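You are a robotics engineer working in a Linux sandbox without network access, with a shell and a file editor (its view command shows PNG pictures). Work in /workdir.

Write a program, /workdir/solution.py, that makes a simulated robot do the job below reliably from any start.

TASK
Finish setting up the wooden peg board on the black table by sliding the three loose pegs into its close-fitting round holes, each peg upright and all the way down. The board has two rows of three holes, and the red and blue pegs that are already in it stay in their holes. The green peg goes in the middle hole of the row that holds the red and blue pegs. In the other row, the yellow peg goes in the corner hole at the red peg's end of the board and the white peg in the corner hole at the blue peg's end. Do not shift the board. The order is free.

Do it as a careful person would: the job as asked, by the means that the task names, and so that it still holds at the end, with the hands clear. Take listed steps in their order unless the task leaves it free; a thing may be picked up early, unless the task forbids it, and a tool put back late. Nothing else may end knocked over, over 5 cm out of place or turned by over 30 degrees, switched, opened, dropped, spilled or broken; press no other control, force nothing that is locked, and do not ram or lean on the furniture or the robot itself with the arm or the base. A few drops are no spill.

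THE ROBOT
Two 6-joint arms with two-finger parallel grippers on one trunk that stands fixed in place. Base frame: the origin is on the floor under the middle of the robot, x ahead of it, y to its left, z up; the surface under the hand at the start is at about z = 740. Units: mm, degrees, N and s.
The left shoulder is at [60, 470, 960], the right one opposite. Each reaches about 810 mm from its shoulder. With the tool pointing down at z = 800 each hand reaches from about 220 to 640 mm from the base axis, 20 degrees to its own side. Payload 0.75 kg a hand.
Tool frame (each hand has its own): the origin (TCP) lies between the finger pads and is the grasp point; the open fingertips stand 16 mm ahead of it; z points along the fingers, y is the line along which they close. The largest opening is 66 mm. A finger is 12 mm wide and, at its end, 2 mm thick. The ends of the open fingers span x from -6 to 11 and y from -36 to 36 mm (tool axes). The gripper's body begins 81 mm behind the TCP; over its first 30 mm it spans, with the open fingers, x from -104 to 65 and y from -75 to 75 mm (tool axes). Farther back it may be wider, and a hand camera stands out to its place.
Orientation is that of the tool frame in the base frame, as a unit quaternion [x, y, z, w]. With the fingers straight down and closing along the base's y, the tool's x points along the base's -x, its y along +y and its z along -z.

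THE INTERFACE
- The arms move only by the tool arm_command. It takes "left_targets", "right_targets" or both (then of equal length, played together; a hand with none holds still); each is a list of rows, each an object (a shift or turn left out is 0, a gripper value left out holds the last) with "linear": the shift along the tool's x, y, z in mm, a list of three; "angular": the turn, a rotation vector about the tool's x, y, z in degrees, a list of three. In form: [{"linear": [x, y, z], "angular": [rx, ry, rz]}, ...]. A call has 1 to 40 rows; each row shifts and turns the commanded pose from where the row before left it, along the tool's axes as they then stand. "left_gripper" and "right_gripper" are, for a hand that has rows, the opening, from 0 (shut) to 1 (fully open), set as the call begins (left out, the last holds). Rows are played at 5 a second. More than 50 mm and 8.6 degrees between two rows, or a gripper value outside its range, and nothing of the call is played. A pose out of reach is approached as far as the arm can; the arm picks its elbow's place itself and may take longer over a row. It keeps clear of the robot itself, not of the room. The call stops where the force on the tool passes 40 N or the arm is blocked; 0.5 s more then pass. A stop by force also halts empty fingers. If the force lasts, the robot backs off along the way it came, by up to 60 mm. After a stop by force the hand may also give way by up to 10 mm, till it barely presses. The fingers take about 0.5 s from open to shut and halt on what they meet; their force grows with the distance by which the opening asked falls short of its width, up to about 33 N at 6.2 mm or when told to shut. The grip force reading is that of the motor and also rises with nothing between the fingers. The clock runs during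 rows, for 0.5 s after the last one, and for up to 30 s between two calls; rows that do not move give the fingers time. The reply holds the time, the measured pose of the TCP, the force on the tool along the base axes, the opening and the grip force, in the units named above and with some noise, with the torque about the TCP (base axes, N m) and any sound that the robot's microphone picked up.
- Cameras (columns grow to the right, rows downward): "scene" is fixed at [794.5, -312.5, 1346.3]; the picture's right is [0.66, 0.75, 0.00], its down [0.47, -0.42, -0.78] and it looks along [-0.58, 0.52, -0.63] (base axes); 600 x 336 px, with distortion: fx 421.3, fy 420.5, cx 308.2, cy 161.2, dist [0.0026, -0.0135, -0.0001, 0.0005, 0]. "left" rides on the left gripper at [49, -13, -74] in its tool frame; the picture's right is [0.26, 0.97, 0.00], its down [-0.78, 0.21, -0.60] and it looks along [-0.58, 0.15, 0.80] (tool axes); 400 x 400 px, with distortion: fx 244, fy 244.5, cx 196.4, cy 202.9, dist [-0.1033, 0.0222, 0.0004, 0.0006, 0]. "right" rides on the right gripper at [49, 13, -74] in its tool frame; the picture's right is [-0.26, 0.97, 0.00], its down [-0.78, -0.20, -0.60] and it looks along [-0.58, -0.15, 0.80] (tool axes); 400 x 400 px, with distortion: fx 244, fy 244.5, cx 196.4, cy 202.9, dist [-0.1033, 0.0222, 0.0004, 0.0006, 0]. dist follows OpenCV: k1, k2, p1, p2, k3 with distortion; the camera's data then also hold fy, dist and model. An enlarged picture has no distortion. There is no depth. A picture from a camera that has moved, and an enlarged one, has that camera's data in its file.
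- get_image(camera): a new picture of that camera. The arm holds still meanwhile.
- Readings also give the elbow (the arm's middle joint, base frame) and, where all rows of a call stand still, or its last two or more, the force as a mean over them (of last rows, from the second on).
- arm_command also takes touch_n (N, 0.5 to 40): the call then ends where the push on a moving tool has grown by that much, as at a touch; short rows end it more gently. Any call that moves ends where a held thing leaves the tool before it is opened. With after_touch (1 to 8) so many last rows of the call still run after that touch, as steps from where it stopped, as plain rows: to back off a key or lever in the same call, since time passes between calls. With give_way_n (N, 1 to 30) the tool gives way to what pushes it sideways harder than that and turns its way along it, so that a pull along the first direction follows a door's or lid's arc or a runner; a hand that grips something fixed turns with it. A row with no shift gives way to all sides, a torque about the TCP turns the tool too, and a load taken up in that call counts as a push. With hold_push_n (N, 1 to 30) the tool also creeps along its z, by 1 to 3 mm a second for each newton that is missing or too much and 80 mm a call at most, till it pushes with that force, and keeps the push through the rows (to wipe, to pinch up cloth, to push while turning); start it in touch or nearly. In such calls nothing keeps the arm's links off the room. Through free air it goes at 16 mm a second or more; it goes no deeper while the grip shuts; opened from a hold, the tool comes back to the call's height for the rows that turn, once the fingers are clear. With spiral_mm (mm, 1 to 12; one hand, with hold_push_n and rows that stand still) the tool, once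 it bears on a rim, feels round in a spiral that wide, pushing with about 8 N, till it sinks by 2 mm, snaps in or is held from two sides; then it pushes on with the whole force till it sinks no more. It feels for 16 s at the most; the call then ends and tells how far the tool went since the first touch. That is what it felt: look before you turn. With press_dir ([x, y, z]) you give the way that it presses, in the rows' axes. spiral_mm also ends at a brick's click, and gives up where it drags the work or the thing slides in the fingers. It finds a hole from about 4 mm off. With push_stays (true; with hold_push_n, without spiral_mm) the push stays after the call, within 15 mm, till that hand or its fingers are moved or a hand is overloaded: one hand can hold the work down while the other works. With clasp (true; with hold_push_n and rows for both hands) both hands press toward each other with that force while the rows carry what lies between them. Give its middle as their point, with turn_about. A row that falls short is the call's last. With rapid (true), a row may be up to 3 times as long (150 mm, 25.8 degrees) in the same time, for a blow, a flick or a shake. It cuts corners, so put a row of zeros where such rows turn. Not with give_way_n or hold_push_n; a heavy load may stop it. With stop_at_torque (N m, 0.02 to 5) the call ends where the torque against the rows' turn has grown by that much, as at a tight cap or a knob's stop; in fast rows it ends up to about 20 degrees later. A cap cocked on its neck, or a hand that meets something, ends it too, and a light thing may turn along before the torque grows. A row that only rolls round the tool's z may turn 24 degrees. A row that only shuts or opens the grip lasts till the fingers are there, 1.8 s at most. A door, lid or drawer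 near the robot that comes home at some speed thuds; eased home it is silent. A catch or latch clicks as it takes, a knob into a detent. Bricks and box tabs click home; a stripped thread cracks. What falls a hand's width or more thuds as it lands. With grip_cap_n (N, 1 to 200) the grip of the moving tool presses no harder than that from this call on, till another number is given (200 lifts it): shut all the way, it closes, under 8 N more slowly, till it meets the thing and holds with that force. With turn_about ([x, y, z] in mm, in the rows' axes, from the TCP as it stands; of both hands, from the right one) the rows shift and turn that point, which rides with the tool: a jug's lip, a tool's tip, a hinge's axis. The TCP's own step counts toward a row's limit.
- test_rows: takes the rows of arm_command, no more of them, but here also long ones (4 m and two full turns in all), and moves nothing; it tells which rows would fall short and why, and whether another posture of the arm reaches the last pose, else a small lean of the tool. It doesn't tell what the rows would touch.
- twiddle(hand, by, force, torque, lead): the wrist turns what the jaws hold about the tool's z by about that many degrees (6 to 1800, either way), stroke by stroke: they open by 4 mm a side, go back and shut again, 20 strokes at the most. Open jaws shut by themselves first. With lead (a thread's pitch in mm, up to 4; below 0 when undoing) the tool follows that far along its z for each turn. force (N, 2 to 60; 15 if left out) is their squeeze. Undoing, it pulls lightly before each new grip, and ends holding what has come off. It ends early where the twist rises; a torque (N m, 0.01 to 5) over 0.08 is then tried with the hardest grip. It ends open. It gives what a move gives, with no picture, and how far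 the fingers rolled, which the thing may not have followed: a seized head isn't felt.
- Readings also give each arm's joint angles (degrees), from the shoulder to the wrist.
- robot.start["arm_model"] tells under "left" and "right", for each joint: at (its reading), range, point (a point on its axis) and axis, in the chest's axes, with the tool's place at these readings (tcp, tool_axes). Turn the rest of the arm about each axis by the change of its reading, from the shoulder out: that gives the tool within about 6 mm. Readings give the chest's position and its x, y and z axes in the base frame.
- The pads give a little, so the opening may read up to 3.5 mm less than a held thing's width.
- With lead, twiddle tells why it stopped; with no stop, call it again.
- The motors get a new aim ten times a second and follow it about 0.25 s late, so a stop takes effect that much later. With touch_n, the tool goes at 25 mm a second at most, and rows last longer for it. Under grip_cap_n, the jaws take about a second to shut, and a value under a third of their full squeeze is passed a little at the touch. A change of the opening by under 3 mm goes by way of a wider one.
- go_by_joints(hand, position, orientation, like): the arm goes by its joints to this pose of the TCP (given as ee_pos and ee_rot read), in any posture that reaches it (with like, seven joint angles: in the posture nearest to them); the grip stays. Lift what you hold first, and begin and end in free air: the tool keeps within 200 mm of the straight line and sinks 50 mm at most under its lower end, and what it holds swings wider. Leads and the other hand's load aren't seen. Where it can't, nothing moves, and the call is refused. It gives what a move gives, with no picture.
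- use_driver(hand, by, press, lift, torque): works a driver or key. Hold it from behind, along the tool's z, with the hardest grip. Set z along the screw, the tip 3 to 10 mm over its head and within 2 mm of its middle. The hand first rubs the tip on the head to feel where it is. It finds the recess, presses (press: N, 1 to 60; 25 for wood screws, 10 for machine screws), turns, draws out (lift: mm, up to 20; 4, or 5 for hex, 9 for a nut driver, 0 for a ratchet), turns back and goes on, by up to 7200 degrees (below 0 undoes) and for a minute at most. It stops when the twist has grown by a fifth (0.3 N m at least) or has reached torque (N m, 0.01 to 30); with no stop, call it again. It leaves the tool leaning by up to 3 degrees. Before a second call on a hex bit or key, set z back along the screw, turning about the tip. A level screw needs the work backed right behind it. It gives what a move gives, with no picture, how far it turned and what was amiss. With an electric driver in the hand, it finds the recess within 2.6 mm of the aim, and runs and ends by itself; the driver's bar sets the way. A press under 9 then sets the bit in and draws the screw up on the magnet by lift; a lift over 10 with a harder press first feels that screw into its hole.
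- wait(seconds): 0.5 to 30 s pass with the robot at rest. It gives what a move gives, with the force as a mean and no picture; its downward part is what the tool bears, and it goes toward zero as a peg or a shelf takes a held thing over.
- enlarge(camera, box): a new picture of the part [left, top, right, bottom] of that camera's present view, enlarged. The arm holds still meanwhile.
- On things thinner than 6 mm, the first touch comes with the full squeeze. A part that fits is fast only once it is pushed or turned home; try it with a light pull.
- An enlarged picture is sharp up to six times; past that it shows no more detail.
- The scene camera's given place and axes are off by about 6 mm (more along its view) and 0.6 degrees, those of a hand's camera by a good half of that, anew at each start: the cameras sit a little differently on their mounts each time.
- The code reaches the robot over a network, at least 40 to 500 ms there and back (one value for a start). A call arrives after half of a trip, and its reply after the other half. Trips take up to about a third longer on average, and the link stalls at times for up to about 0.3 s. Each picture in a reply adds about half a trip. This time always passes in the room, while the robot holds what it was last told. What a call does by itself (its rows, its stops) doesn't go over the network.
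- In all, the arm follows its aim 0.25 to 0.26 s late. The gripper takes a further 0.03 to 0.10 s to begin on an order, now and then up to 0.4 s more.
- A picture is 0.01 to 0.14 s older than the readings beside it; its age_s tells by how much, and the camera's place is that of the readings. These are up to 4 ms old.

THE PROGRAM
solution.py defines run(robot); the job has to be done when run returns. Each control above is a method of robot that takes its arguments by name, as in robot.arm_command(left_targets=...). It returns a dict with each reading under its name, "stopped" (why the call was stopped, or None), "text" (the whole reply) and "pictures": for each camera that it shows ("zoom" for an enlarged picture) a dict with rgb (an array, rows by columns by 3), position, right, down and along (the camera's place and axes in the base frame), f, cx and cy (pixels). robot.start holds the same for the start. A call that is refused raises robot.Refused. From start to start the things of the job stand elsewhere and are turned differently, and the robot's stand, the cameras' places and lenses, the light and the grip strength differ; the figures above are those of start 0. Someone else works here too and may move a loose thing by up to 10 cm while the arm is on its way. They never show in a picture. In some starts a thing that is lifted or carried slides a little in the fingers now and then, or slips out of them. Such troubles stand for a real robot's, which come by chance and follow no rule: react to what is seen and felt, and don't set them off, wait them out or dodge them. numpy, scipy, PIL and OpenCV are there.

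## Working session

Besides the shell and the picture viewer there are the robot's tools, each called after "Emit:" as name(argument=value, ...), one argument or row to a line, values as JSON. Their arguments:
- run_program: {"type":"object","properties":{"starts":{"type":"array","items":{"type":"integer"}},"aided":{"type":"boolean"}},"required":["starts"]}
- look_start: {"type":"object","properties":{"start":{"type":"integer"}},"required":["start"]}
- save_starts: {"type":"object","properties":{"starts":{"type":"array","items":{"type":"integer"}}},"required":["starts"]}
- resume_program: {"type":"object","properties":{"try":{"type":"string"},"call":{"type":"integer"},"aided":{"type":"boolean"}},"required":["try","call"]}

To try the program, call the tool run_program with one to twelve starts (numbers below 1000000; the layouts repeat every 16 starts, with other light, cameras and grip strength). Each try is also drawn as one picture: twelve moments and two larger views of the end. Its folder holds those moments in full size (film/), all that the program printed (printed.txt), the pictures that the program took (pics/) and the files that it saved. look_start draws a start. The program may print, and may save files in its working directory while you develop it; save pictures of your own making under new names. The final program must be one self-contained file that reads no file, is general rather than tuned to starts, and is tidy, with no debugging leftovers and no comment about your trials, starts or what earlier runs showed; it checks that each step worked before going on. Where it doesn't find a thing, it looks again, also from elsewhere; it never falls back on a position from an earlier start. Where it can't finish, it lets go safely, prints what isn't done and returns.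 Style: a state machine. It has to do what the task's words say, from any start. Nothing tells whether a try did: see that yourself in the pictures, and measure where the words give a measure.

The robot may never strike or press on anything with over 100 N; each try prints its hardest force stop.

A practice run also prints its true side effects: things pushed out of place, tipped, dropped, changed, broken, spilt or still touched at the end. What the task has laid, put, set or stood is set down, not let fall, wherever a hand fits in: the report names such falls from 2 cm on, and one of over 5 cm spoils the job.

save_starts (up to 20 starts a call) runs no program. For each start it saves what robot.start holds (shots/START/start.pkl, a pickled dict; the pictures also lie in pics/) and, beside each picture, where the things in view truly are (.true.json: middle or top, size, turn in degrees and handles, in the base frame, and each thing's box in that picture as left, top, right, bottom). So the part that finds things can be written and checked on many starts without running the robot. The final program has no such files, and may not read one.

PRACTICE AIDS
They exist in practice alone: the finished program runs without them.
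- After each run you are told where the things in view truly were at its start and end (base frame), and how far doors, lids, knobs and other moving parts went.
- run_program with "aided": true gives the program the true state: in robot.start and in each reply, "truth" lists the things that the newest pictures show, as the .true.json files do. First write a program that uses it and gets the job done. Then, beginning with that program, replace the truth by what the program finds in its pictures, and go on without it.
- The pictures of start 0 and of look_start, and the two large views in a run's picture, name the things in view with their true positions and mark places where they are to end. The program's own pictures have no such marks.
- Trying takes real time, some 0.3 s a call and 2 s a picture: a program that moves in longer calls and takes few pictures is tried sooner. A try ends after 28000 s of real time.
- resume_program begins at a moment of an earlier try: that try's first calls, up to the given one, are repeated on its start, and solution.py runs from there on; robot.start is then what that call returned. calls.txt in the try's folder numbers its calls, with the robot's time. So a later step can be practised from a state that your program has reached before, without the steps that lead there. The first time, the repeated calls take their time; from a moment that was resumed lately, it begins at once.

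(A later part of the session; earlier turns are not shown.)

```bash
cd /workdir; cat src/1_vision.py
```

```text
# ---------------------------------------------------------------- vision

SPECK = np.ones((3, 3), np.uint8)
EDGE_NOISE = 1.0


class View:
    """A picture with its camera. A hand's view also has its tool pose and the fingers' opening."""

    def __init__(self, picture):
        self.rgb = picture["rgb"]
        self.smooth = cv2.GaussianBlur(self.rgb.astype(np.float32), (0, 0), 0.7)
        self.size = np.array(self.rgb.shape[1::-1])
        self.focal = np.array([picture["f"], picture.get("fy", picture["f"])], float)
        self.centre = np.array([picture["cx"], picture["cy"]], float)
        self.distortion = np.array(picture.get("dist", np.zeros(5)), float)
        self.camera = pose(squared_up([picture[axis] for axis in ("right", "down", "along")]), picture["position"])
        self.tool, self.opening = None, None
        self.masks = self._colour_masks()

    def _colour_masks(self):
        hue, saturation, value = cv2.split(cv2.cvtColor(self.smooth, cv2.COLOR_RGB2HSV))
        yellowness = (self.smooth[..., 1] - self.smooth[..., 2]) / np.maximum(value, 1)
        dull = (saturation < 0.25) & (value < 130)
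        table = np.median(self.smooth[dull], axis=0) + 1 if dull.any() else np.full(3, 50.0)
        balanced = cv2.cvtColor((self.smooth / table).astype(np.float32), cv2.COLOR_RGB2HSV)[..., 1]
        grey = np.minimum(saturation, balanced)
        lit = value > 30
        yellow = lit & (hue > 36) & (hue < 70) & (yellowness > 0.37)
        pale = grey < np.interp(value, [150, 235], [0.3, 0.16])
        ground = np.maximum(cv2.morphologyEx(value * pale, cv2.MORPH_OPEN, np.ones((71, 71), np.uint8)), table.max())
        timber = lit & (hue > 18) & (hue < 64) & ~pale & ~yellow
        glow = np.percentile(value[timber], 80) if timber.any() else 255
        return {"red": lit & ((hue < 16) | (hue > 345)) & (saturation > 0.35),
                "green": lit & (hue > 70) & (hue < 165) & (saturation > 0.27),
                "blue": lit & (hue > 195) & (hue < 240) & (saturation > 0.3),
                "yellow": yellow,
                "white": cv2.morphologyEx(np.uint8(pale & (value > 1.45 * ground)), cv2.MORPH_OPEN, SPECK) > 0,
                "wood": timber & (value > 0.6 * glow)}

    def project(self, points):
        local = apply(inv(self.camera), points)
        depth = np.maximum(local[..., 2], 1.0)
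        x, y = local[..., 0] / depth, local[..., 1] / depth
        k1, k2, p1, p2, k3 = self.distortion
        r = np.minimum(x * x + y * y, 2.5)
        gain = 1 + r * (k1 + r * (k2 + r * k3))
        bent = np.stack([x * gain + 2 * p1 * x * y + p2 * (r + 2 * x * x),
                         y * gain + 2 * p2 * x * y + p1 * (r + 2 * y * y)], -1)
        return bent * self.focal + self.centre

    def point_at(self, pixel, z):
        """Where the ray through a pixel meets the level z, or None."""
        plain = ((pixel - self.centre) / self.focal).reshape(1, 1, 2)
        ray = self.camera[:3, :3] @ [*cv2.undistortPoints(plain, np.eye(3), self.distortion).ravel(), 1]
        if ray[2] > -0.15:
            return None
        return self.camera[:3, 3] + ray * (z - self.camera[2, 3]) / ray[2]

    def scale_at(self, point):
        """Pixels per mm."""
        return self.focal[0] / max(apply(inv(self.camera), point)[2], 1.0)

    def contains(self, pixels):
        return np.all((pixels > 2) & (pixels < self.size - 3), axis=-1)

    def sample(self, image, pixels):
        pixels = np.atleast_2d(pixels.astype(np.float32))
        flat = pixels.ndim == 2
        values = cv2.remap(image.astype(np.float32, copy=False), pixels[None] if flat else pixels, None,
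                           cv2.INTER_LINEAR, borderMode=cv2.BORDER_REPLICATE)
        return values[0] if flat else values

    def normals(self, points, tangents):
        """The pixels of points on a curve, and the curve's normals there."""
        pixels = self.project(points)
        along = unit(self.project(points + 0.1 * unit(tangents)) - pixels)
        return pixels, along[:, ::-1] * [1, -1]

    def outline(self, corners, spacing):
        """Points and tangents on the outline of a convex body, about `spacing` mm apart."""
        local = apply(inv(self.camera), corners)
        flat = local[:, :2] / np.maximum(local[:, 2:], 1.0)
        loop = cv2.convexHull(flat.astype(np.float32), returnPoints=False).ravel()
        loop = np.append(loop, loop[0])
        run = np.append(0, np.cumsum(norm(np.diff(corners[loop], axis=0), axis=1)))
        at = np.arange(0, run[-1], spacing)
        side = np.searchsorted(run, at, side="right") - 1
        tangents = corners[loop[side + 1]] - corners[loop[side]]
        share = (at - run[side]) / (run[side + 1] - run[side])
        return corners[loop[side]] + share[:, None] * tangents, tangents

    def cover(self, bodies, margin=0):
        """The pixels that convex bodies cover."""
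        mask = np.zeros(self.rgb.shape[:2], np.uint8)
        for corners in bodies:
            polygon = np.clip(self.project(self.outline(corners, 1.0)[0]), -2000, 2000)
            cv2.fillPoly(mask, [np.round(polygon * 8).astype(np.int32)], 1, shift=3)
        return cv2.dilate(mask, np.ones((2 * margin + 1,) * 2, np.uint8)) > 0

    def finger_parts(self, corners):
        """Finger corners, placed on both fingers."""
        if self.tool is None:
            return []
        return [apply(self.tool, (corners + [0, self.opening / 2, 0]) * [1, side, 1]) for side in (1, -1)]

    def hidden(self, bodies=(), margin=3):
        return self.cover([*self.finger_parts(FINGER_BULK), *bodies], margin)


def find_mount_error(view):
    """How far the hand camera sits from its stated place (tool axes), judged by the fingers' edges."""
    points, tangents = [], []
    for corners in view.finger_parts(FINGER_CORNERS):
        for a, b, count in FINGER_EDGES:
            share = (np.arange(count)[:, None] + 0.5) / count
            points.append(corners[a] + share * (corners[b] - corners[a]))
            tangents.append(np.tile(corners[b] - corners[a], (count, 1)))
    points = np.vstack(points)
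    normals = view.normals(points, np.vstack(tangents))[1]
    shade = np.log(view.smooth.mean(axis=2) + 10)
    slope = np.dstack([cv2.Sobel(shade, -1, 1, 0), cv2.Sobel(shade, -1, 0, 1)]) / 8

    def scores(errors):
        pixels = view.project(points - errors[:, None])
        contrast = (view.sample(slope, pixels) * normals).sum(-1) * view.contains(pixels)
        return np.abs(np.clip(contrast, -0.03, 0.03).reshape(len(errors), -1, 8).mean(2)).mean(1)

    best = np.zeros(3)
    for reach, step in ((9.0, 0.6), (0.8, 0.2)):
        across = span(reach, step)
        errors = best + grid(across, across, span(1.7 * reach, 2.5 * step)) @ view.camera[:3, :3].T
        best = errors[np.concatenate([scores(part) for part in np.array_split(errors, 20)]).argmax()]
    return view.tool[:3, :3].T @ best


def find_pegs(view, colour, level=TABLE_Z, seated=False):
    """Patches of a colour that have a peg's size and shape: (match, pose) for each way that a peg could
    stand or lie on that level, the best first."""
    mask = cv2.morphologyEx(view.masks[colour].astype(np.uint8), cv2.MORPH_CLOSE, SPECK)
    count, labels, stats, centres = cv2.connectedComponentsWithStats(mask)
    visible = ~view.hidden(margin=0)
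    if seated:
        body, postures = SEATED_PEG, [(np.eye(3), PEG_LENGTH / 2 - HOLE_DEPTH)]
    else:
        body, postures = PEG, [(np.eye(3), PEG_LENGTH / 2)]
        postures += [(turn_onto(UP, heading(a)), PEG_RADIUS) for a in range(0, 180, 15)]
    found = []
    for label in range(1, count):
        rough = view.point_at(centres[label], level + PEG_RADIUS)
        if rough is None or not 150 < stats[label, cv2.CC_STAT_AREA] / view.scale_at(rough) ** 2 < 4000:
            continue
        patch, fits = labels == label, []
        for rotation, height in postures:
            aim = centres[label]
            for _ in range(2):
                middle = view.point_at(aim, level + height)
                if middle is None:
                    break
                frame = placing(rotation, PEG_MIDDLE, middle)
                shape = view.cover([apply(frame, body)]) & visible
                if not shape.any():
                    break
                aim = aim + centres[label] - np.argwhere(shape).mean(0)[::-1]
            else:
                fits.append(((shape & patch).sum() / (shape | patch).sum(), frame))
        found += [fit for fit in fits if fit[0] > 0.2]
    return sorted(found, key=lambda fit: -fit[0])


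def steepest(profiles, offsets):
    """Where each profile peaks, finer than its samples, and how high."""
    rows = np.arange(len(profiles))
    top = np.clip(profiles.argmax(1), 1, profiles.shape[1] - 2)
    before, peak, after = (profiles[rows, top + k] for k in (-1, 0, 1))
    rest = np.clip(0.5 * (before - after) / np.minimum(before - 2 * peak + after, -1e-6), -1, 1)
    return offsets[top] + rest * (offsets[1] - offsets[0]), peak


def edge_profiles(view, image, pixels, normals, reach):
    """How the image changes along the normals, within `reach` of the pixels."""
    offsets = span(np.ceil(reach) + 0.5, 0.5)
    values = view.sample(image, pixels[:, None] + offsets[:, None] * normals[:, None])
    return values[:, 2:] - values[:, :-2], offsets[1:-1]


def fit_pose(view, frame, points, normals, targets, weights, tolerance, prior):
    """Move a frame till its points lie on the edges found. The prior is (a pose, a point of it, how far
    that may be off in mm and degrees). Returns the frame with the misses, in pixels."""
    anchor, point, doubt = prior
    stiffness = np.repeat(EDGE_NOISE / np.array(doubt), 3) ** 2

    def stepped(step):
        pivot = apply(frame, point)
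        return placing(turn(step[3:]), pivot, pivot + step[:3]) @ frame

    def misses(step):
        return ((view.project(apply(stepped(step), points)) - targets) * normals).sum(1)

    for _ in range(3):
        miss = misses(np.zeros(6))
        slopes = np.column_stack([(misses(0.01 * axis) - miss) / 0.01 for axis in np.eye(6)])
        trust = weights / (1 + (miss / tolerance) ** 2) ** 2
        pull = stiffness * difference(anchor, frame, point) - slopes.T @ (trust * miss)
        frame = stepped(np.linalg.solve(slopes.T @ (slopes * trust[:, None]) + np.diag(stiffness), pull))
    return frame, misses(np.zeros(6))


def peg_edges(view, frame, start):
    """Points, tangents and weights, in the peg's frame, of the edges that the camera sees from `start` mm
    up: the two sides, the rim of an end that faces it, and the near arc of one that faces away."""
    eye = apply(inv(frame), view.camera[:3, 3])
    distance, edges = norm(eye[:2]), []
    half = np.degrees(np.arccos(PEG_RADIUS / distance)) if distance > 1.5 * PEG_RADIUS else 0
    inset = PEG_CHAMFER / 2
    for z, faces in ((inset, eye[2] < 0), (PEG_LENGTH - inset, eye[2] > PEG_LENGTH)):
        for angle in np.arange(-176, 180, 8):
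            outward, near = heading(bearing(eye) + angle), abs(angle) < half
            if z > start and (faces or near):
                edges.append(((PEG_RADIUS - inset) * outward + z * UP, np.cross(UP, outward), 0.4 if faces and near else 1))
    for angle, z in itertools.product((-half, half) if half else (), np.arange(start + 2, PEG_LENGTH - 1, 2.2)):
        edges.append((PEG_RADIUS * heading(bearing(eye) + angle) + z * UP, UP, 1))
    return [np.array(part, float) for part in zip(*edges)]


def variants(frame, pivot, shifts, turns):
    """The frame shifted in each of these ways, and then turned about the pivot in each of those."""
    moved = np.tile(frame, (len(shifts), 1, 1))
    moved[:, :3, 3] += shifts
    return np.vstack([placing(turn(vector), pivot, pivot) @ moved for vector in turns])


def around(view, frame, reach):
    """Poses near that of a peg which stands or lies on something."""
    centre = apply(frame, PEG_MIDDLE)
    across = span(reach, 1.2 / view.scale_at(centre))
    sight = (view.camera[:3, 3] - centre) / (view.camera[2, 3] - centre[2])
    shifts = grid(across, across, span(reach, reach / 2)) @ np.array([[1, 0, 0], [0, 1, 0], sight])
    return variants(frame, centre, shifts, np.outer([0] if frame[2, 2] > 0.7 else span(9, 3), UP))


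def in_fingers(view, frame):
    """Poses that a held peg takes as it slides and swings between the fingers."""
    closing = view.tool[:3, 1]
    shifts = grid(span(24, 0.8), span(1.2, 0.6)) @ np.array([frame[:3, 2], closing])
    return variants(frame, apply(view.tool, PINCH), shifts, np.outer(span(42, 1.75), closing))


def fit_peg(view, colour, frame, trials, doubt, others=(), start=0.0):
    """The best of the trial poses around `frame`, refined on the peg's edges. Returns it with the share
    of the edges that agrees."""
    shade = np.log(view.smooth + 20)
    clear = 1 - view.hidden(others).astype(np.float32)
    facing = PEG_RADIUS * heading(bearing(apply(inv(frame), view.camera[:3, 3])))
    front = facing + np.outer(np.linspace(start + 2, PEG_LENGTH - 4, 16), UP)
    points, tangents, weights = peg_edges(view, frame, start)
    normals = view.normals(apply(frame, points), tangents @ frame[:3, :3].T)[1]

    def seen(poses, local):
        pixels = view.project(local @ poses[:, :3, :3].transpose(0, 2, 1) + poses[:, None, :3, 3])
        return pixels, view.contains(pixels) * view.sample(clear, pixels)

    def colouring(poses):
        pixels, shown = seen(poses, front)
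        return (view.sample(view.masks[colour], pixels) * shown).sum(1) / (shown.sum(1) + 1)

    def scores(poses):
        pixels, shown = seen(poses, points)
        contrast = norm(view.sample(shade, pixels + normals) - view.sample(shade, pixels - normals), axis=-1)
        edges = ((np.minimum(contrast / 0.3, 1) - 0.4) * shown * weights).mean(1)
        return edges + 0.5 * colouring(poses) - 0.002 * norm(poses[:, :3, 3] - frame[:3, 3], axis=1)

    parts = np.array_split(trials, 1 + len(trials) // 2000)
    frame = trials[np.concatenate([scores(part) for part in parts]).argmax()]
    prior = (frame, HOLD_HEIGHT * UP, doubt)
    for search in (3, 2, 1, 2):
        points, tangents, weights = peg_edges(view, frame, start)
        pixels, normals = view.normals(apply(frame, points), tangents @ frame[:3, :3].T)
        weights = weights * seen(frame[None], points)[1][0]
        change, offsets = edge_profiles(view, view.smooth, pixels, normals, search)
        offset, strength = steepest(norm(change, axis=2), offsets)
        sharp = strength > 2 + 0.03 * view.sample(view.smooth, pixels).mean(1)
        frame, miss = fit_pose(view, frame, points, normals, pixels + offset[:, None] * normals, weights * sharp,
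                               max(search / 3, 0.6), prior)
    agreement = weights @ (sharp & (np.abs(miss) < 0.7)) / max(weights.sum(), 0.3 * len(weights))
    return frame, agreement * min(1, 2 * colouring(frame[None])[0])


def in_front(view, bodies, frame):
    """The bodies that are nearer to the camera than a peg."""
    eye = view.camera[:2, 3]
    return [body for body in bodies if norm(body.mean(0)[:2] - eye) < norm(apply(frame, PEG_MIDDLE)[:2] - eye)]


def standing_bodies(board, filled):
    return [apply(board.seat(name), SEATED_PEG) for name in filled]


def match_board(view, board, filled, others=(), reach=36.0):
    """Shift and turn the board till its colours match the picture. Returns it with the match (at most 1)."""
    holes = np.array([board.hole(name) for name in HOLE_OF])
    top = grid(span(45, 9), span(70, 10), [0.0])
    top = top[norm(top[:, None] - holes, axis=2).min(1) > HOLE_RADIUS + 3]
    spot = np.vstack([np.zeros(3), ring(6, 9)])
    pits = np.vstack([board.hole(name) + spot for name in HOLE_OF if name not in filled])
    border = np.vstack([grid([-55, 55], span(70, 7), [0, -BOARD_HEIGHT]),
                        grid(span(49, 7), [-80, 80], [0, -BOARD_HEIGHT])])
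    around = view.project(apply(board.frame, border))
    border = border[view.sample(view.cover([apply(board.frame, BOARD)], 1), around) < 0.5]
    hidden = view.hidden(others)
    behind_pegs = view.cover(standing_bodies(board, filled), 1)
    wood = np.where(hidden, 0, 2.0 * view.masks["wood"] - 1).astype(np.float32)
    tests = []
    for points, image in ((top, wood), (pits, -2 * wood), (border, -wood)):
        tests.append((points[view.sample(behind_pegs, view.project(apply(board.frame, points))) < 0.5], image))
    for name in FIXED:
        tests.append((board.hole(name) + grid([0], [0], np.arange(8, 40, 4)), 3.0 * view.masks[name]))
    tests = [(points, image.astype(np.float32)) for points, image in tests if len(points)]

    def scores(frame, shifts):
        total, possible = 0.0, 0.0
        for points, image in tests:
            pixels = view.project(apply(frame, points) + shifts[:, None])
            shown = view.contains(pixels) * (1 - view.sample(hidden, pixels))
            total = total + (view.sample(image, pixels) * shown).sum(1)
            possible = possible + shown.sum(1) * np.abs(image).max()
        return total, possible

    frame, match = board.frame, 0.0
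    for extent, step, rise, yaw in ((reach, 4.0, 8.0, 6.0), (4.5, 1.5, 3.0, 2.0)):
        shifts = grid(span(extent, step), span(extent, step), span(rise, rise))
        trials = []
        for angle in span(yaw, yaw):
            turned = frame @ pose(turn(angle * UP))
            total, possible = scores(turned, shifts)
            quality = total / (possible + 40)
            trials.append((quality.max(), shifted(turned, shifts[quality.argmax()])))
        match, frame = max(trials, key=lambda trial: trial[0])
    return board.moved(frame), match


def find_board(view, filled):
    """The board anywhere in the picture, by way of its red and blue pegs, or None."""
    reds, blues = (find_pegs(view, colour, BOARD_Z, seated=True)[:3] for colour in FIXED)
    best, best_match = None, 0.45
    for (_, red), (_, blue), side in itertools.product(reds, blues, (1, -1)):
        row = red[:3, 3] - blue[:3, 3]
        if abs(norm(row) - 2 * HOLE_PITCH) > 20:
            continue
        rotation = turn((bearing(side * row) - 90) * UP)
        middle = (red[:3, 3] + blue[:3, 3]) / 2 + HOLE_DEPTH * UP
        guess = Board(placing(rotation, np.array([HOLE_PITCH / 2, 0, 0]), middle), side)
        board, match = match_board(view, guess, filled, reach=8.0)
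        if match > best_match:
            best, best_match = board, match
    if best is None:
        return None
    centre = view.point_at(view.project(best.frame[:3, 3]), BOARD_Z)
    return best.moved(pose(best.frame[:3, :3], centre))


def board_edges(view, board, filled, fine):
    """Points, tangents and weights, in the board's frame, of its outline and of the rims of its open holes;
    for a fine fit also of the creases between its top and its sides. All run with the darker side on the left."""
    circle, to_board = ring(1, 48), inv(board.frame)
    edges = [(board.hole(name) + HOLE_RADIUS * circle, np.cross(UP, circle), np.ones(len(circle)))
             for name in HOLE_OF if name not in filled]
    points, tangents = view.outline(apply(board.frame, BOARD), 2.5)
    points, tangents = apply(to_board, points), tangents @ to_board[:3, :3].T
    creases = np.column_stack([np.clip(points[:, :2], BOARD_BEVEL / 2 - BOARD_HALF, BOARD_HALF - BOARD_BEVEL / 2),
                               np.full(len(points), -BOARD_BEVEL / 2)])
    pixels, normals = view.normals(apply(board.frame, points), tangents @ board.frame[:3, :3].T)
    width = ((pixels - view.project(apply(board.frame, creases))) * normals).sum(1)
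    wide = width > 4.5
    edges.append((points, tangents, 0.6 * (wide | (width < 1.5) | (not fine))))
    edges.append((creases[wide & fine], tangents[wide & fine], np.full((wide & fine).sum(), 0.3)))
    return [np.concatenate(part) for part in zip(*edges)]


def fit_board(view, board, filled, others, doubt):
    """Refine the board's pose on its edges. Returns it with the share of them that agrees."""
    brightness, shade = view.smooth[..., :2].mean(axis=2), 60 * np.log(view.smooth[..., 0] + 10)
    prior = (board.frame, ORIGIN, doubt)
    scale = min(view.scale_at(board.frame[:3, 3]), view.focal[0] / 100)
    for reach in (4, 4, 2.5, 1.5, 0, 0):
        search = max(scale * reach, 2)
        points, tangents, weights = board_edges(view, board, filled, fine=not reach)
        pixels, normals = view.normals(apply(board.frame, points), tangents @ board.frame[:3, :3].T)
        hidden = view.hidden([*standing_bodies(board, filled), *others], int(search / 2) + 2)
        weights = weights * view.contains(pixels) * (view.sample(hidden, pixels) < 0.5)
        change, offsets = edge_profiles(view, shade if reach else brightness, pixels, normals, search)
        offset, strength = steepest(-change, offsets)
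        frame, miss = fit_pose(view, board.frame, points, normals, pixels + offset[:, None] * normals,
                               weights * (strength > 5), max(search / 2.5, 0.7), prior)
        board = board.moved(frame)
    return board, weights @ ((strength > 5) & (np.abs(miss) < 1.0)) / max(weights.sum(), 50)


def sits_in(view, board, hole, colour, filled):
    """Whether the view shows that peg upright and all the way down in that hole."""
    seat = board.seat(hole)
    if not (view.masks[colour] & view.cover([apply(seat, SEATED_PEG)])).any():
        return False
    others = in_front(view, standing_bodies(board, [name for name in filled if name != hole]), seat)
    shifts = grid(span(1.2, 0.6), span(1.2, 0.6), np.arange(-2, HOLE_DEPTH + 2))
    frame, agreement = fit_peg(view, colour, seat, variants(seat, ORIGIN, shifts, [ORIGIN]), (0.7, 1.0), others, HOLE_DEPTH)
    body = [apply(frame, SEATED_PEG)]
    spill = (view.masks[colour] & view.cover(body, 12) & ~view.cover(body, 2)).sum() / view.cover(body).sum()
    return agreement > 0.45 and abs((frame - seat)[2, 3]) < 4.5 and spill < 0.25
```

```bash
cd /workdir; cat src/2_arm.py src/3_layout.py
```

```text
# ---------------------------------------------------------------- arm

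class Interrupted(Exception):
    """A move was refused or stopped."""


class Chain:
    """One arm's kinematics: waist, shoulder, elbow, forearm roll, wrist pitch and wrist roll."""

    JOINTS = [0, 1, 3, 4, 5, 6]
    WEIGHTS = np.array([1.0, 1.0, 1.0, 0.5, 0.5, 0.5])

    def __init__(self, start, side):
        model = start["arm_model"][side]
        chest = pose(squared_up(start["chest axes"]), start["chest position"])
        self.rest = np.array(model["at"])[self.JOINTS]
        self.limits = np.array(model["range"])[self.JOINTS]
        self.points = apply(chest, np.array(model["point"])[self.JOINTS])
        self.axes = unit(np.array(model["axis"])[self.JOINTS] @ chest[:3, :3].T)
        self.tool = chest @ pose(squared_up(model["tool_axes"]), model["tcp"])
        self.shoulder, elbow, self.wrist = self.points[[1, 2, 4]]
        self.length = norm(elbow - self.shoulder) + norm(self.wrist - elbow)
        self.wrist_in_tool = apply(inv(self.tool), self.wrist)

    def forward(self, joints, point=ORIGIN):
        """The tool's pose, and how one of its points shifts and it turns for a degree of each joint."""
        frame, axes, pivots = np.eye(4), np.zeros((6, 3)), np.zeros((6, 3))
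        for i, change in enumerate(joints - self.rest):
            axes[i], pivots[i] = frame[:3, :3] @ self.axes[i], apply(frame, self.points[i])
            frame = frame @ placing(turn(change * self.axes[i]), self.points[i], self.points[i])
        tool = frame @ self.tool
        return tool, np.hstack([np.radians(np.cross(axes, apply(tool, point) - pivots)), axes]).T

    def solve(self, tool, joints, point=None, free=1):
        """The joint angles for a pose, sought from `joints` on. Where only some joints are free, the
        place of the point counts for more than the turn."""
        point = self.wrist_in_tool if point is None else point
        for _ in range(30):
            here, slopes = self.forward(joints, point)
            slopes, error = self.WEIGHTS[:, None] * slopes * free, self.WEIGHTS * difference(tool, here, point)
            step = np.linalg.solve(slopes.T @ slopes + 1e-3 * np.eye(6), slopes.T @ error)
            joints = joints + step * 25 / max(np.abs(step).max(), 25)
            if norm(step) < 0.003:
                break
        return joints

    def spare_reach(self, tool):
        return self.length - norm(apply(tool, self.wrist_in_tool) - self.shoulder)

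    def posture(self, tool):
        """Joint angles for a pose, with the wrist well bent and no joint near its limit, or None."""
        if self.spare_reach(tool) < 2:
            return None
        swing = bearing(apply(tool, self.wrist_in_tool) - self.shoulder) - bearing(self.wrist - self.shoulder)
        waist = self.rest[0] + wrapped(swing)
        joints = self.solve(tool, np.array([waist, 35, 50, 0, 80, wrapped(waist - bearing(tool[:3, 1]) + 90)]))
        joints[[3, 5]] = wrapped(joints[[3, 5]])
        inside = np.all((joints > self.limits[:, 0] + 4) & (joints < self.limits[:, 1] - 4))
        reached = norm(difference(tool, self.forward(joints)[0])) < 0.5
        return joints if inside and reached and joints[4] > 20 and abs(joints[3]) < 120 else None


class Arm:
    """An arm whose soft joints stick and trail their aim, and whose hand truly points a few degrees off
    its reading. Poses given to it and taken from it are the corrected ones."""

    TRAIL = np.array([0.2, 1.25, 0.35, 0.15, 0.2, 0.3])
    SAG = np.array([0.0, -0.5, 0.0, 0.0, 0.0, 0.0])
    LEAST_STEP = np.array([0.12, 0.35, 0.4, 0.0, 0.0, 0.5])
    SHOULDER, WRIST = np.arange(6) == 1, np.isin(np.arange(6), (3, 4))
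    SHAKE = np.outer([1.5, -1.3, 1.1, -0.9, 0.75, -0.6, 0.5, -0.4, 0.3, -0.2, 0], [0, 0, 0, 0.7, 1, 0])
    STILL = {"linear": [0.0, 0.0, 0.0]}

    def __init__(self, robot, side):
        self.robot, self.side = robot, side
        self.chain = Chain(robot.start, side)
        self.twist, self.rise = np.eye(4), 0.0
        self._read(robot.start)
        self.aim, self.bias, self.trail = self.chain.rest, self.SAG, self.TRAIL
        view = View(robot.start["pictures"][side])
        view.tool, view.opening = self.reading, FULL_OPENING
        self.stated_mount = inv(self.reading) @ view.camera
        self.mount = shifted(self.stated_mount, find_mount_error(view))

    def _read(self, reply):
        rotation = Rotation.from_quat(reply[f"{self.side}_ee_rot"]).as_matrix()
        self.reading = pose(rotation, reply[f"{self.side}_ee_pos"])
        self.joints = np.array(reply[f"{self.side}_joint angles"])[Chain.JOINTS]
        self.opening = reply[f"{self.side}_grip_width"]

    def corrected(self, reading):
        return shifted(reading @ self.twist, self.rise * UP)

    def as_read(self, tool):
        return shifted(tool, -self.rise * UP) @ inv(self.twist)

    @property
    def tool(self):
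        return self.corrected(self.reading)

    def look(self):
        view = View(self.robot.get_image(camera=self.side)["pictures"][self.side])
        view.tool, view.opening = self.corrected(view.camera @ inv(self.stated_mount)), self.opening
        view.camera = view.tool @ self.mount
        return view

    def level(self, view, frame, z):
        """Learn the hand's error from a frame in the view that truly is upright and at height z.
        Corrects the view, and returns the corrected frame."""
        reading, seen = self.as_read(view.tool), inv(view.tool) @ frame
        rotation = turn_onto(frame[:3, 2], UP) @ view.tool[:3, :3]
        self.twist = pose(squared_up((reading[:3, :3].T @ rotation).T))
        self.rise += z - (self.corrected(reading) @ seen)[2, 3]
        view.tool = self.corrected(reading)
        view.camera = view.tool @ self.mount
        frame = view.tool @ seen
        return pose(turn(bearing(frame[:3, 0]) * UP), frame[:3, 3])

    def _play(self, aims, still=0, **options):
        """Lead the aim through these joint angles."""
        path = [self.aim]
        for aim in aims:
            change = difference(self.chain.forward(aim)[0], self.chain.forward(path[-1])[0])
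            count = int(max(norm(change[:3]) / 42, norm(change[3:]) / 7.2)) + 1
            path += list(np.linspace(path[-1], aim, count + 1)[1:])
        tools = [self.chain.forward(aim)[0] for aim in path]
        if self.chain.spare_reach(tools[-1]) < 3:
            raise Interrupted("the goal is out of reach")
        steps = [inv(a) @ b for a, b in zip(tools, tools[1:])]
        rows = [{"linear": step[:3, 3].tolist(), "angular": turn_vector(step[:3, :3]).tolist()} for step in steps]
        rows += [self.STILL] * still
        for first in range(0, len(rows), 40):
            try:
                reply = self.robot.arm_command(**{f"{self.side}_targets": rows[first:first + 40]}, **options)
            except self.robot.Refused as refusal:
                raise Interrupted(str(refusal)) from refusal
            self._read(reply)
            if reply["stopped"]:
                self.aim, self.bias = self.joints, self.SAG
                raise Interrupted(reply["stopped"])
            self.aim = path[min(first + 40, len(steps))]

    def _follow(self, path, free, learn=True):
        """Take the free joints along a path, each aimed ahead by its trail while it moves, and leave them at
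        ease. What they miss at the end teaches the bias and the trail."""
        ways = np.clip(np.diff([self.joints, *path], axis=0) / 0.03, -1, 1)
        trails = self.trail * ways
        last = path[-1] + trails[-1]
        aims = np.array([self.joints + 0.7 * trails[0], *(path + trails), last, last, path[-1]])
        self._play(np.where(free, aims + self.bias, self.aim))
        miss = np.clip(path[-1] - self.joints, -1, 1) * free * learn
        self.bias = self.bias + 0.45 * miss
        self.trail = np.clip(self.trail + 0.2 * miss * ways[-1], 0.5 * self.TRAIL, 1.4 * self.TRAIL)

    def _modelled(self, goal):
        """The present pose and a goal, both as the kinematic model has them."""
        here = self.chain.forward(self.joints)[0]
        return here, here @ inv(self.reading) @ self.as_read(goal)

    def set_opening(self, width):
        self._play([], still=4, **{f"{self.side}_gripper": min(width / FULL_OPENING, 1.0)})

    def travel(self, goal, point=ORIGIN, stride=25.0):
        """Bring a point of the tool straight to its place in the goal, at about `stride` mm a row."""
        here, goal = self._modelled(goal)
        if self.chain.spare_reach(goal) < 6:
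            raise Interrupted("the goal is out of reach")
        last = self.chain.posture(goal)
        last = self.chain.solve(goal, self.joints) if last is None else last
        start, end = apply(here, point), apply(goal, point)
        swing = max(norm(difference(goal, here)[3:]), np.abs(last - self.joints).max())
        count = int(max(norm(end - start) / stride, swing / 4.5)) + 1
        shares = np.sin(np.arange(1, count + 1) / count * np.pi / 2) ** 2
        betweens = self.joints + np.outer(shares, last - self.joints)
        poses = [placing(self.chain.forward(between)[0][:3, :3], point, start + share * (end - start))
                 for share, between in zip(shares, betweens)]
        path = np.array([self.chain.solve(tool, between) for tool, between in zip(poses, betweens)])
        free = np.abs(path - self.joints).max(0) >= self.LEAST_STEP
        self._follow(np.array([self.chain.solve(tool, np.where(free, joints, self.joints), point, free)
                               for tool, joints in zip(poses, path)]), free)

    def trim(self, goal, point):
        """Shift a point sideways by the wrist alone, which a fading shake keeps from sticking."""
        slopes = self.chain.forward(self.joints, point)[1][:2] * self.WRIST
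        step = np.linalg.lstsq(slopes, difference(goal, self.tool, point)[:2], rcond=0.05)[0]
        wanted = self.joints + np.clip(step, -3, 3)
        self._play(np.where(self.WRIST, wanted + self.bias, self.aim) + self.SHAKE)
        self.bias = self.bias + 0.65 * self.WRIST * np.clip(wanted - self.joints, -1, 1)

    def settle(self, goal, point=ORIGIN, across=1.0, height=3.0):
        """Correct the pose till the point is that near to its place. Tells whether it is."""
        for _ in range(8):
            error = difference(goal, self.tool, point)
            if norm(error[:2]) > max(across, 6) or abs(error[2]) > height or norm(error[3:] * [1, 1, 0.5]) > 2:
                self.travel(goal, point, stride=8)
            elif norm(error[:2]) > across:
                self.trim(goal, point)
            else:
                return True
        return False

    def slide(self, shift, point):
        """Move a point nearly straight up or down at a steady pace, by shoulder and wrist alone. Returns how far
        it went."""
        here, before = self.chain.forward(self.joints)[0], apply(self.tool, point)
        free = self.SHOULDER | self.WRIST
        steps = np.linspace(ORIGIN, shift, int(norm(shift) / 5.5) + 2)[1:]
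        path = np.array([self.chain.solve(shifted(here, step), self.joints, point, free) for step in steps])
        self._follow(path, free, learn=shift[2] > 0)
        return norm(apply(self.tool, point) - before)


# ---------------------------------------------------------------- what stands where, and how to get at it

def middle(frame):
    return apply(frame, PEG_MIDDLE)


def stands(frame):
    return abs(frame[2, 2]) > 0.7


def resting(frame):
    """A measured peg, set exactly upright or exactly level."""
    if stands(frame):
        return placing(np.eye(3), PEG_MIDDLE, middle(frame))
    return placing(tool_rotation(bearing(frame[:3, 2]), 90), PEG_MIDDLE, middle(frame))


def grip_at(lean):
    """A peg's pose in the tool frame, when it is held near its top by a tool of that lean."""
    return inv(placing(tool_rotation(0, lean), PINCH, HOLD_HEIGHT * UP))


def other_way_up(frame):
    return frame @ pose(turn([0, 180, 0]), PEG_LENGTH * UP)


class Layout:
    """The board, the pegs in it, and the loose pegs as last seen."""

    def __init__(self):
        self.board, self.seated, self.loose = None, list(FIXED), {}

    def missing(self):
        return [colour for colour in LOOSE if colour not in self.seated]

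    def pegs(self, but=None):
        return ([self.board.seat(name) for name in self.seated]
                + [frame for colour, frame in self.loose.items() if colour != but])

    def level_at(self, point):
        on_board = self.board is not None and self.board.distance(point) == 0
        return BOARD_Z if on_board else TABLE_Z

    def in_order(self, colour):
        """Whether a loose peg stands on the table."""
        return stands(self.loose[colour]) and self.level_at(middle(self.loose[colour])) == TABLE_Z

    def sunk(self, frame):
        """How deep a peg's foot is in the board."""
        depth = BOARD_Z - frame[2, 3]
        return depth if depth > 3 and stands(frame) and self.level_at(frame[:3, 3]) == BOARD_Z else 0.0

    def has_room(self, place, colour):
        """Whether no other peg is in the way of one that is to stand at a place."""
        axes = np.vstack([apply(frame, np.outer(np.linspace(5, 55, 6), UP)) for frame in self.pegs(but=colour)])
        return norm((axes - place)[:, :2], axis=1).min() > 2 * PEG_RADIUS + 3

    def candidates(self, view, colour):
        """Poses in which the view may show that peg, on the table or on the board, the best first."""
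        found = [(match + 0.2 * stands(frame), frame)
                 for level in (TABLE_Z, BOARD_Z) for match, frame in find_pegs(view, colour, level)
                 if match > 0.4 and self.level_at(middle(frame)) == level
                 and np.all((WORK_AREA[0] < middle(frame)[:2]) & (middle(frame)[:2] < WORK_AREA[1]))]
        return [frame for _, frame in sorted(found, key=lambda fit: -fit[0])]

    def clearance(self, tool, opening, colour):
        """The gap between a hand and everything but that peg."""
        finger = FINGER_POINTS + [0, opening / 2, 0]
        points = np.vstack([apply(tool, finger), apply(tool, finger * [1, -1, 1]), apply(tool, PALM_POINTS) - 8 * UP])
        if points[:, 2].min() < TABLE_Z - 4:
            return 0.0
        gaps = [norm(np.maximum(points[:, [0, 2]] - SHELF_EDGE, 0), axis=1),
                self.board.distance(points[points[:, 2] < BOARD_Z - 4])]
        for frame in self.pegs(but=colour):
            local = apply(inv(frame), points) - PEG_MIDDLE
            outside = np.column_stack([norm(local[:, :2], axis=1), np.abs(local[:, 2])]) - [PEG_RADIUS, PEG_LENGTH / 2]
            gaps.append(norm(np.maximum(outside, 0), axis=1))
        return np.concatenate(gaps).min()

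    def best_tool(self, chain, colour, frame, grip, opening):
        """The cost and the pose of the best way to hold a peg at `frame` with that grip."""
        options = []
        for spin in range(0, 360, 10 if stands(frame) else 180):
            tool = frame @ pose(turn(spin * UP)) @ inv(grip)
            spare = chain.spare_reach(tool)
            if spare > LEAST_SPARE_REACH and tool[2, 2] < 0:
                gap = self.clearance(tool, opening, colour)
                askew = abs(wrapped(bearing(tool[:3, 1]) - 90 - bearing(tool[:3, 3] - chain.shoulder)))
                if gap > 1.5:
                    options.append((0.15 * max(0, 70 - spare) + max(0, 11 - gap) + 0.06 * askew, tool))
        options.sort(key=lambda option: option[0])
        return next((option for option in options if chain.posture(option[1]) is not None), (np.inf, None))

    def route(self, start, goal, colour):
        """A way for a hanging peg, round the other pegs: its corners, from start to goal."""
        posts = np.array([middle(frame) for frame in self.pegs(but=colour)]) * [1, 1, 0] + goal[2] * UP
        nodes = np.vstack([start, goal, *(post + ring(1.15 * ROUTE_GAP, 10) for post in posts)])
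        share = np.linspace(0, 1, 24)[:, None]
        lines = nodes[:, None, None] + share * (nodes[None, :, None] - nodes[:, None, None])
        gaps = np.min([norm(lines - post, axis=-1) for post in posts], axis=0)
        crowding = (np.maximum(ROUTE_GAP - gaps, 0) ** 2).mean(-1)
        costs = norm(nodes[:, None] - nodes, axis=-1) * (1 + crowding / 10) + 8
        towards = shortest_path(costs, indices=1, return_predecessors=True)[1]
        way = [0]
        while way[-1] != 1:
            way.append(towards[way[-1]])
        return nodes[way]
```

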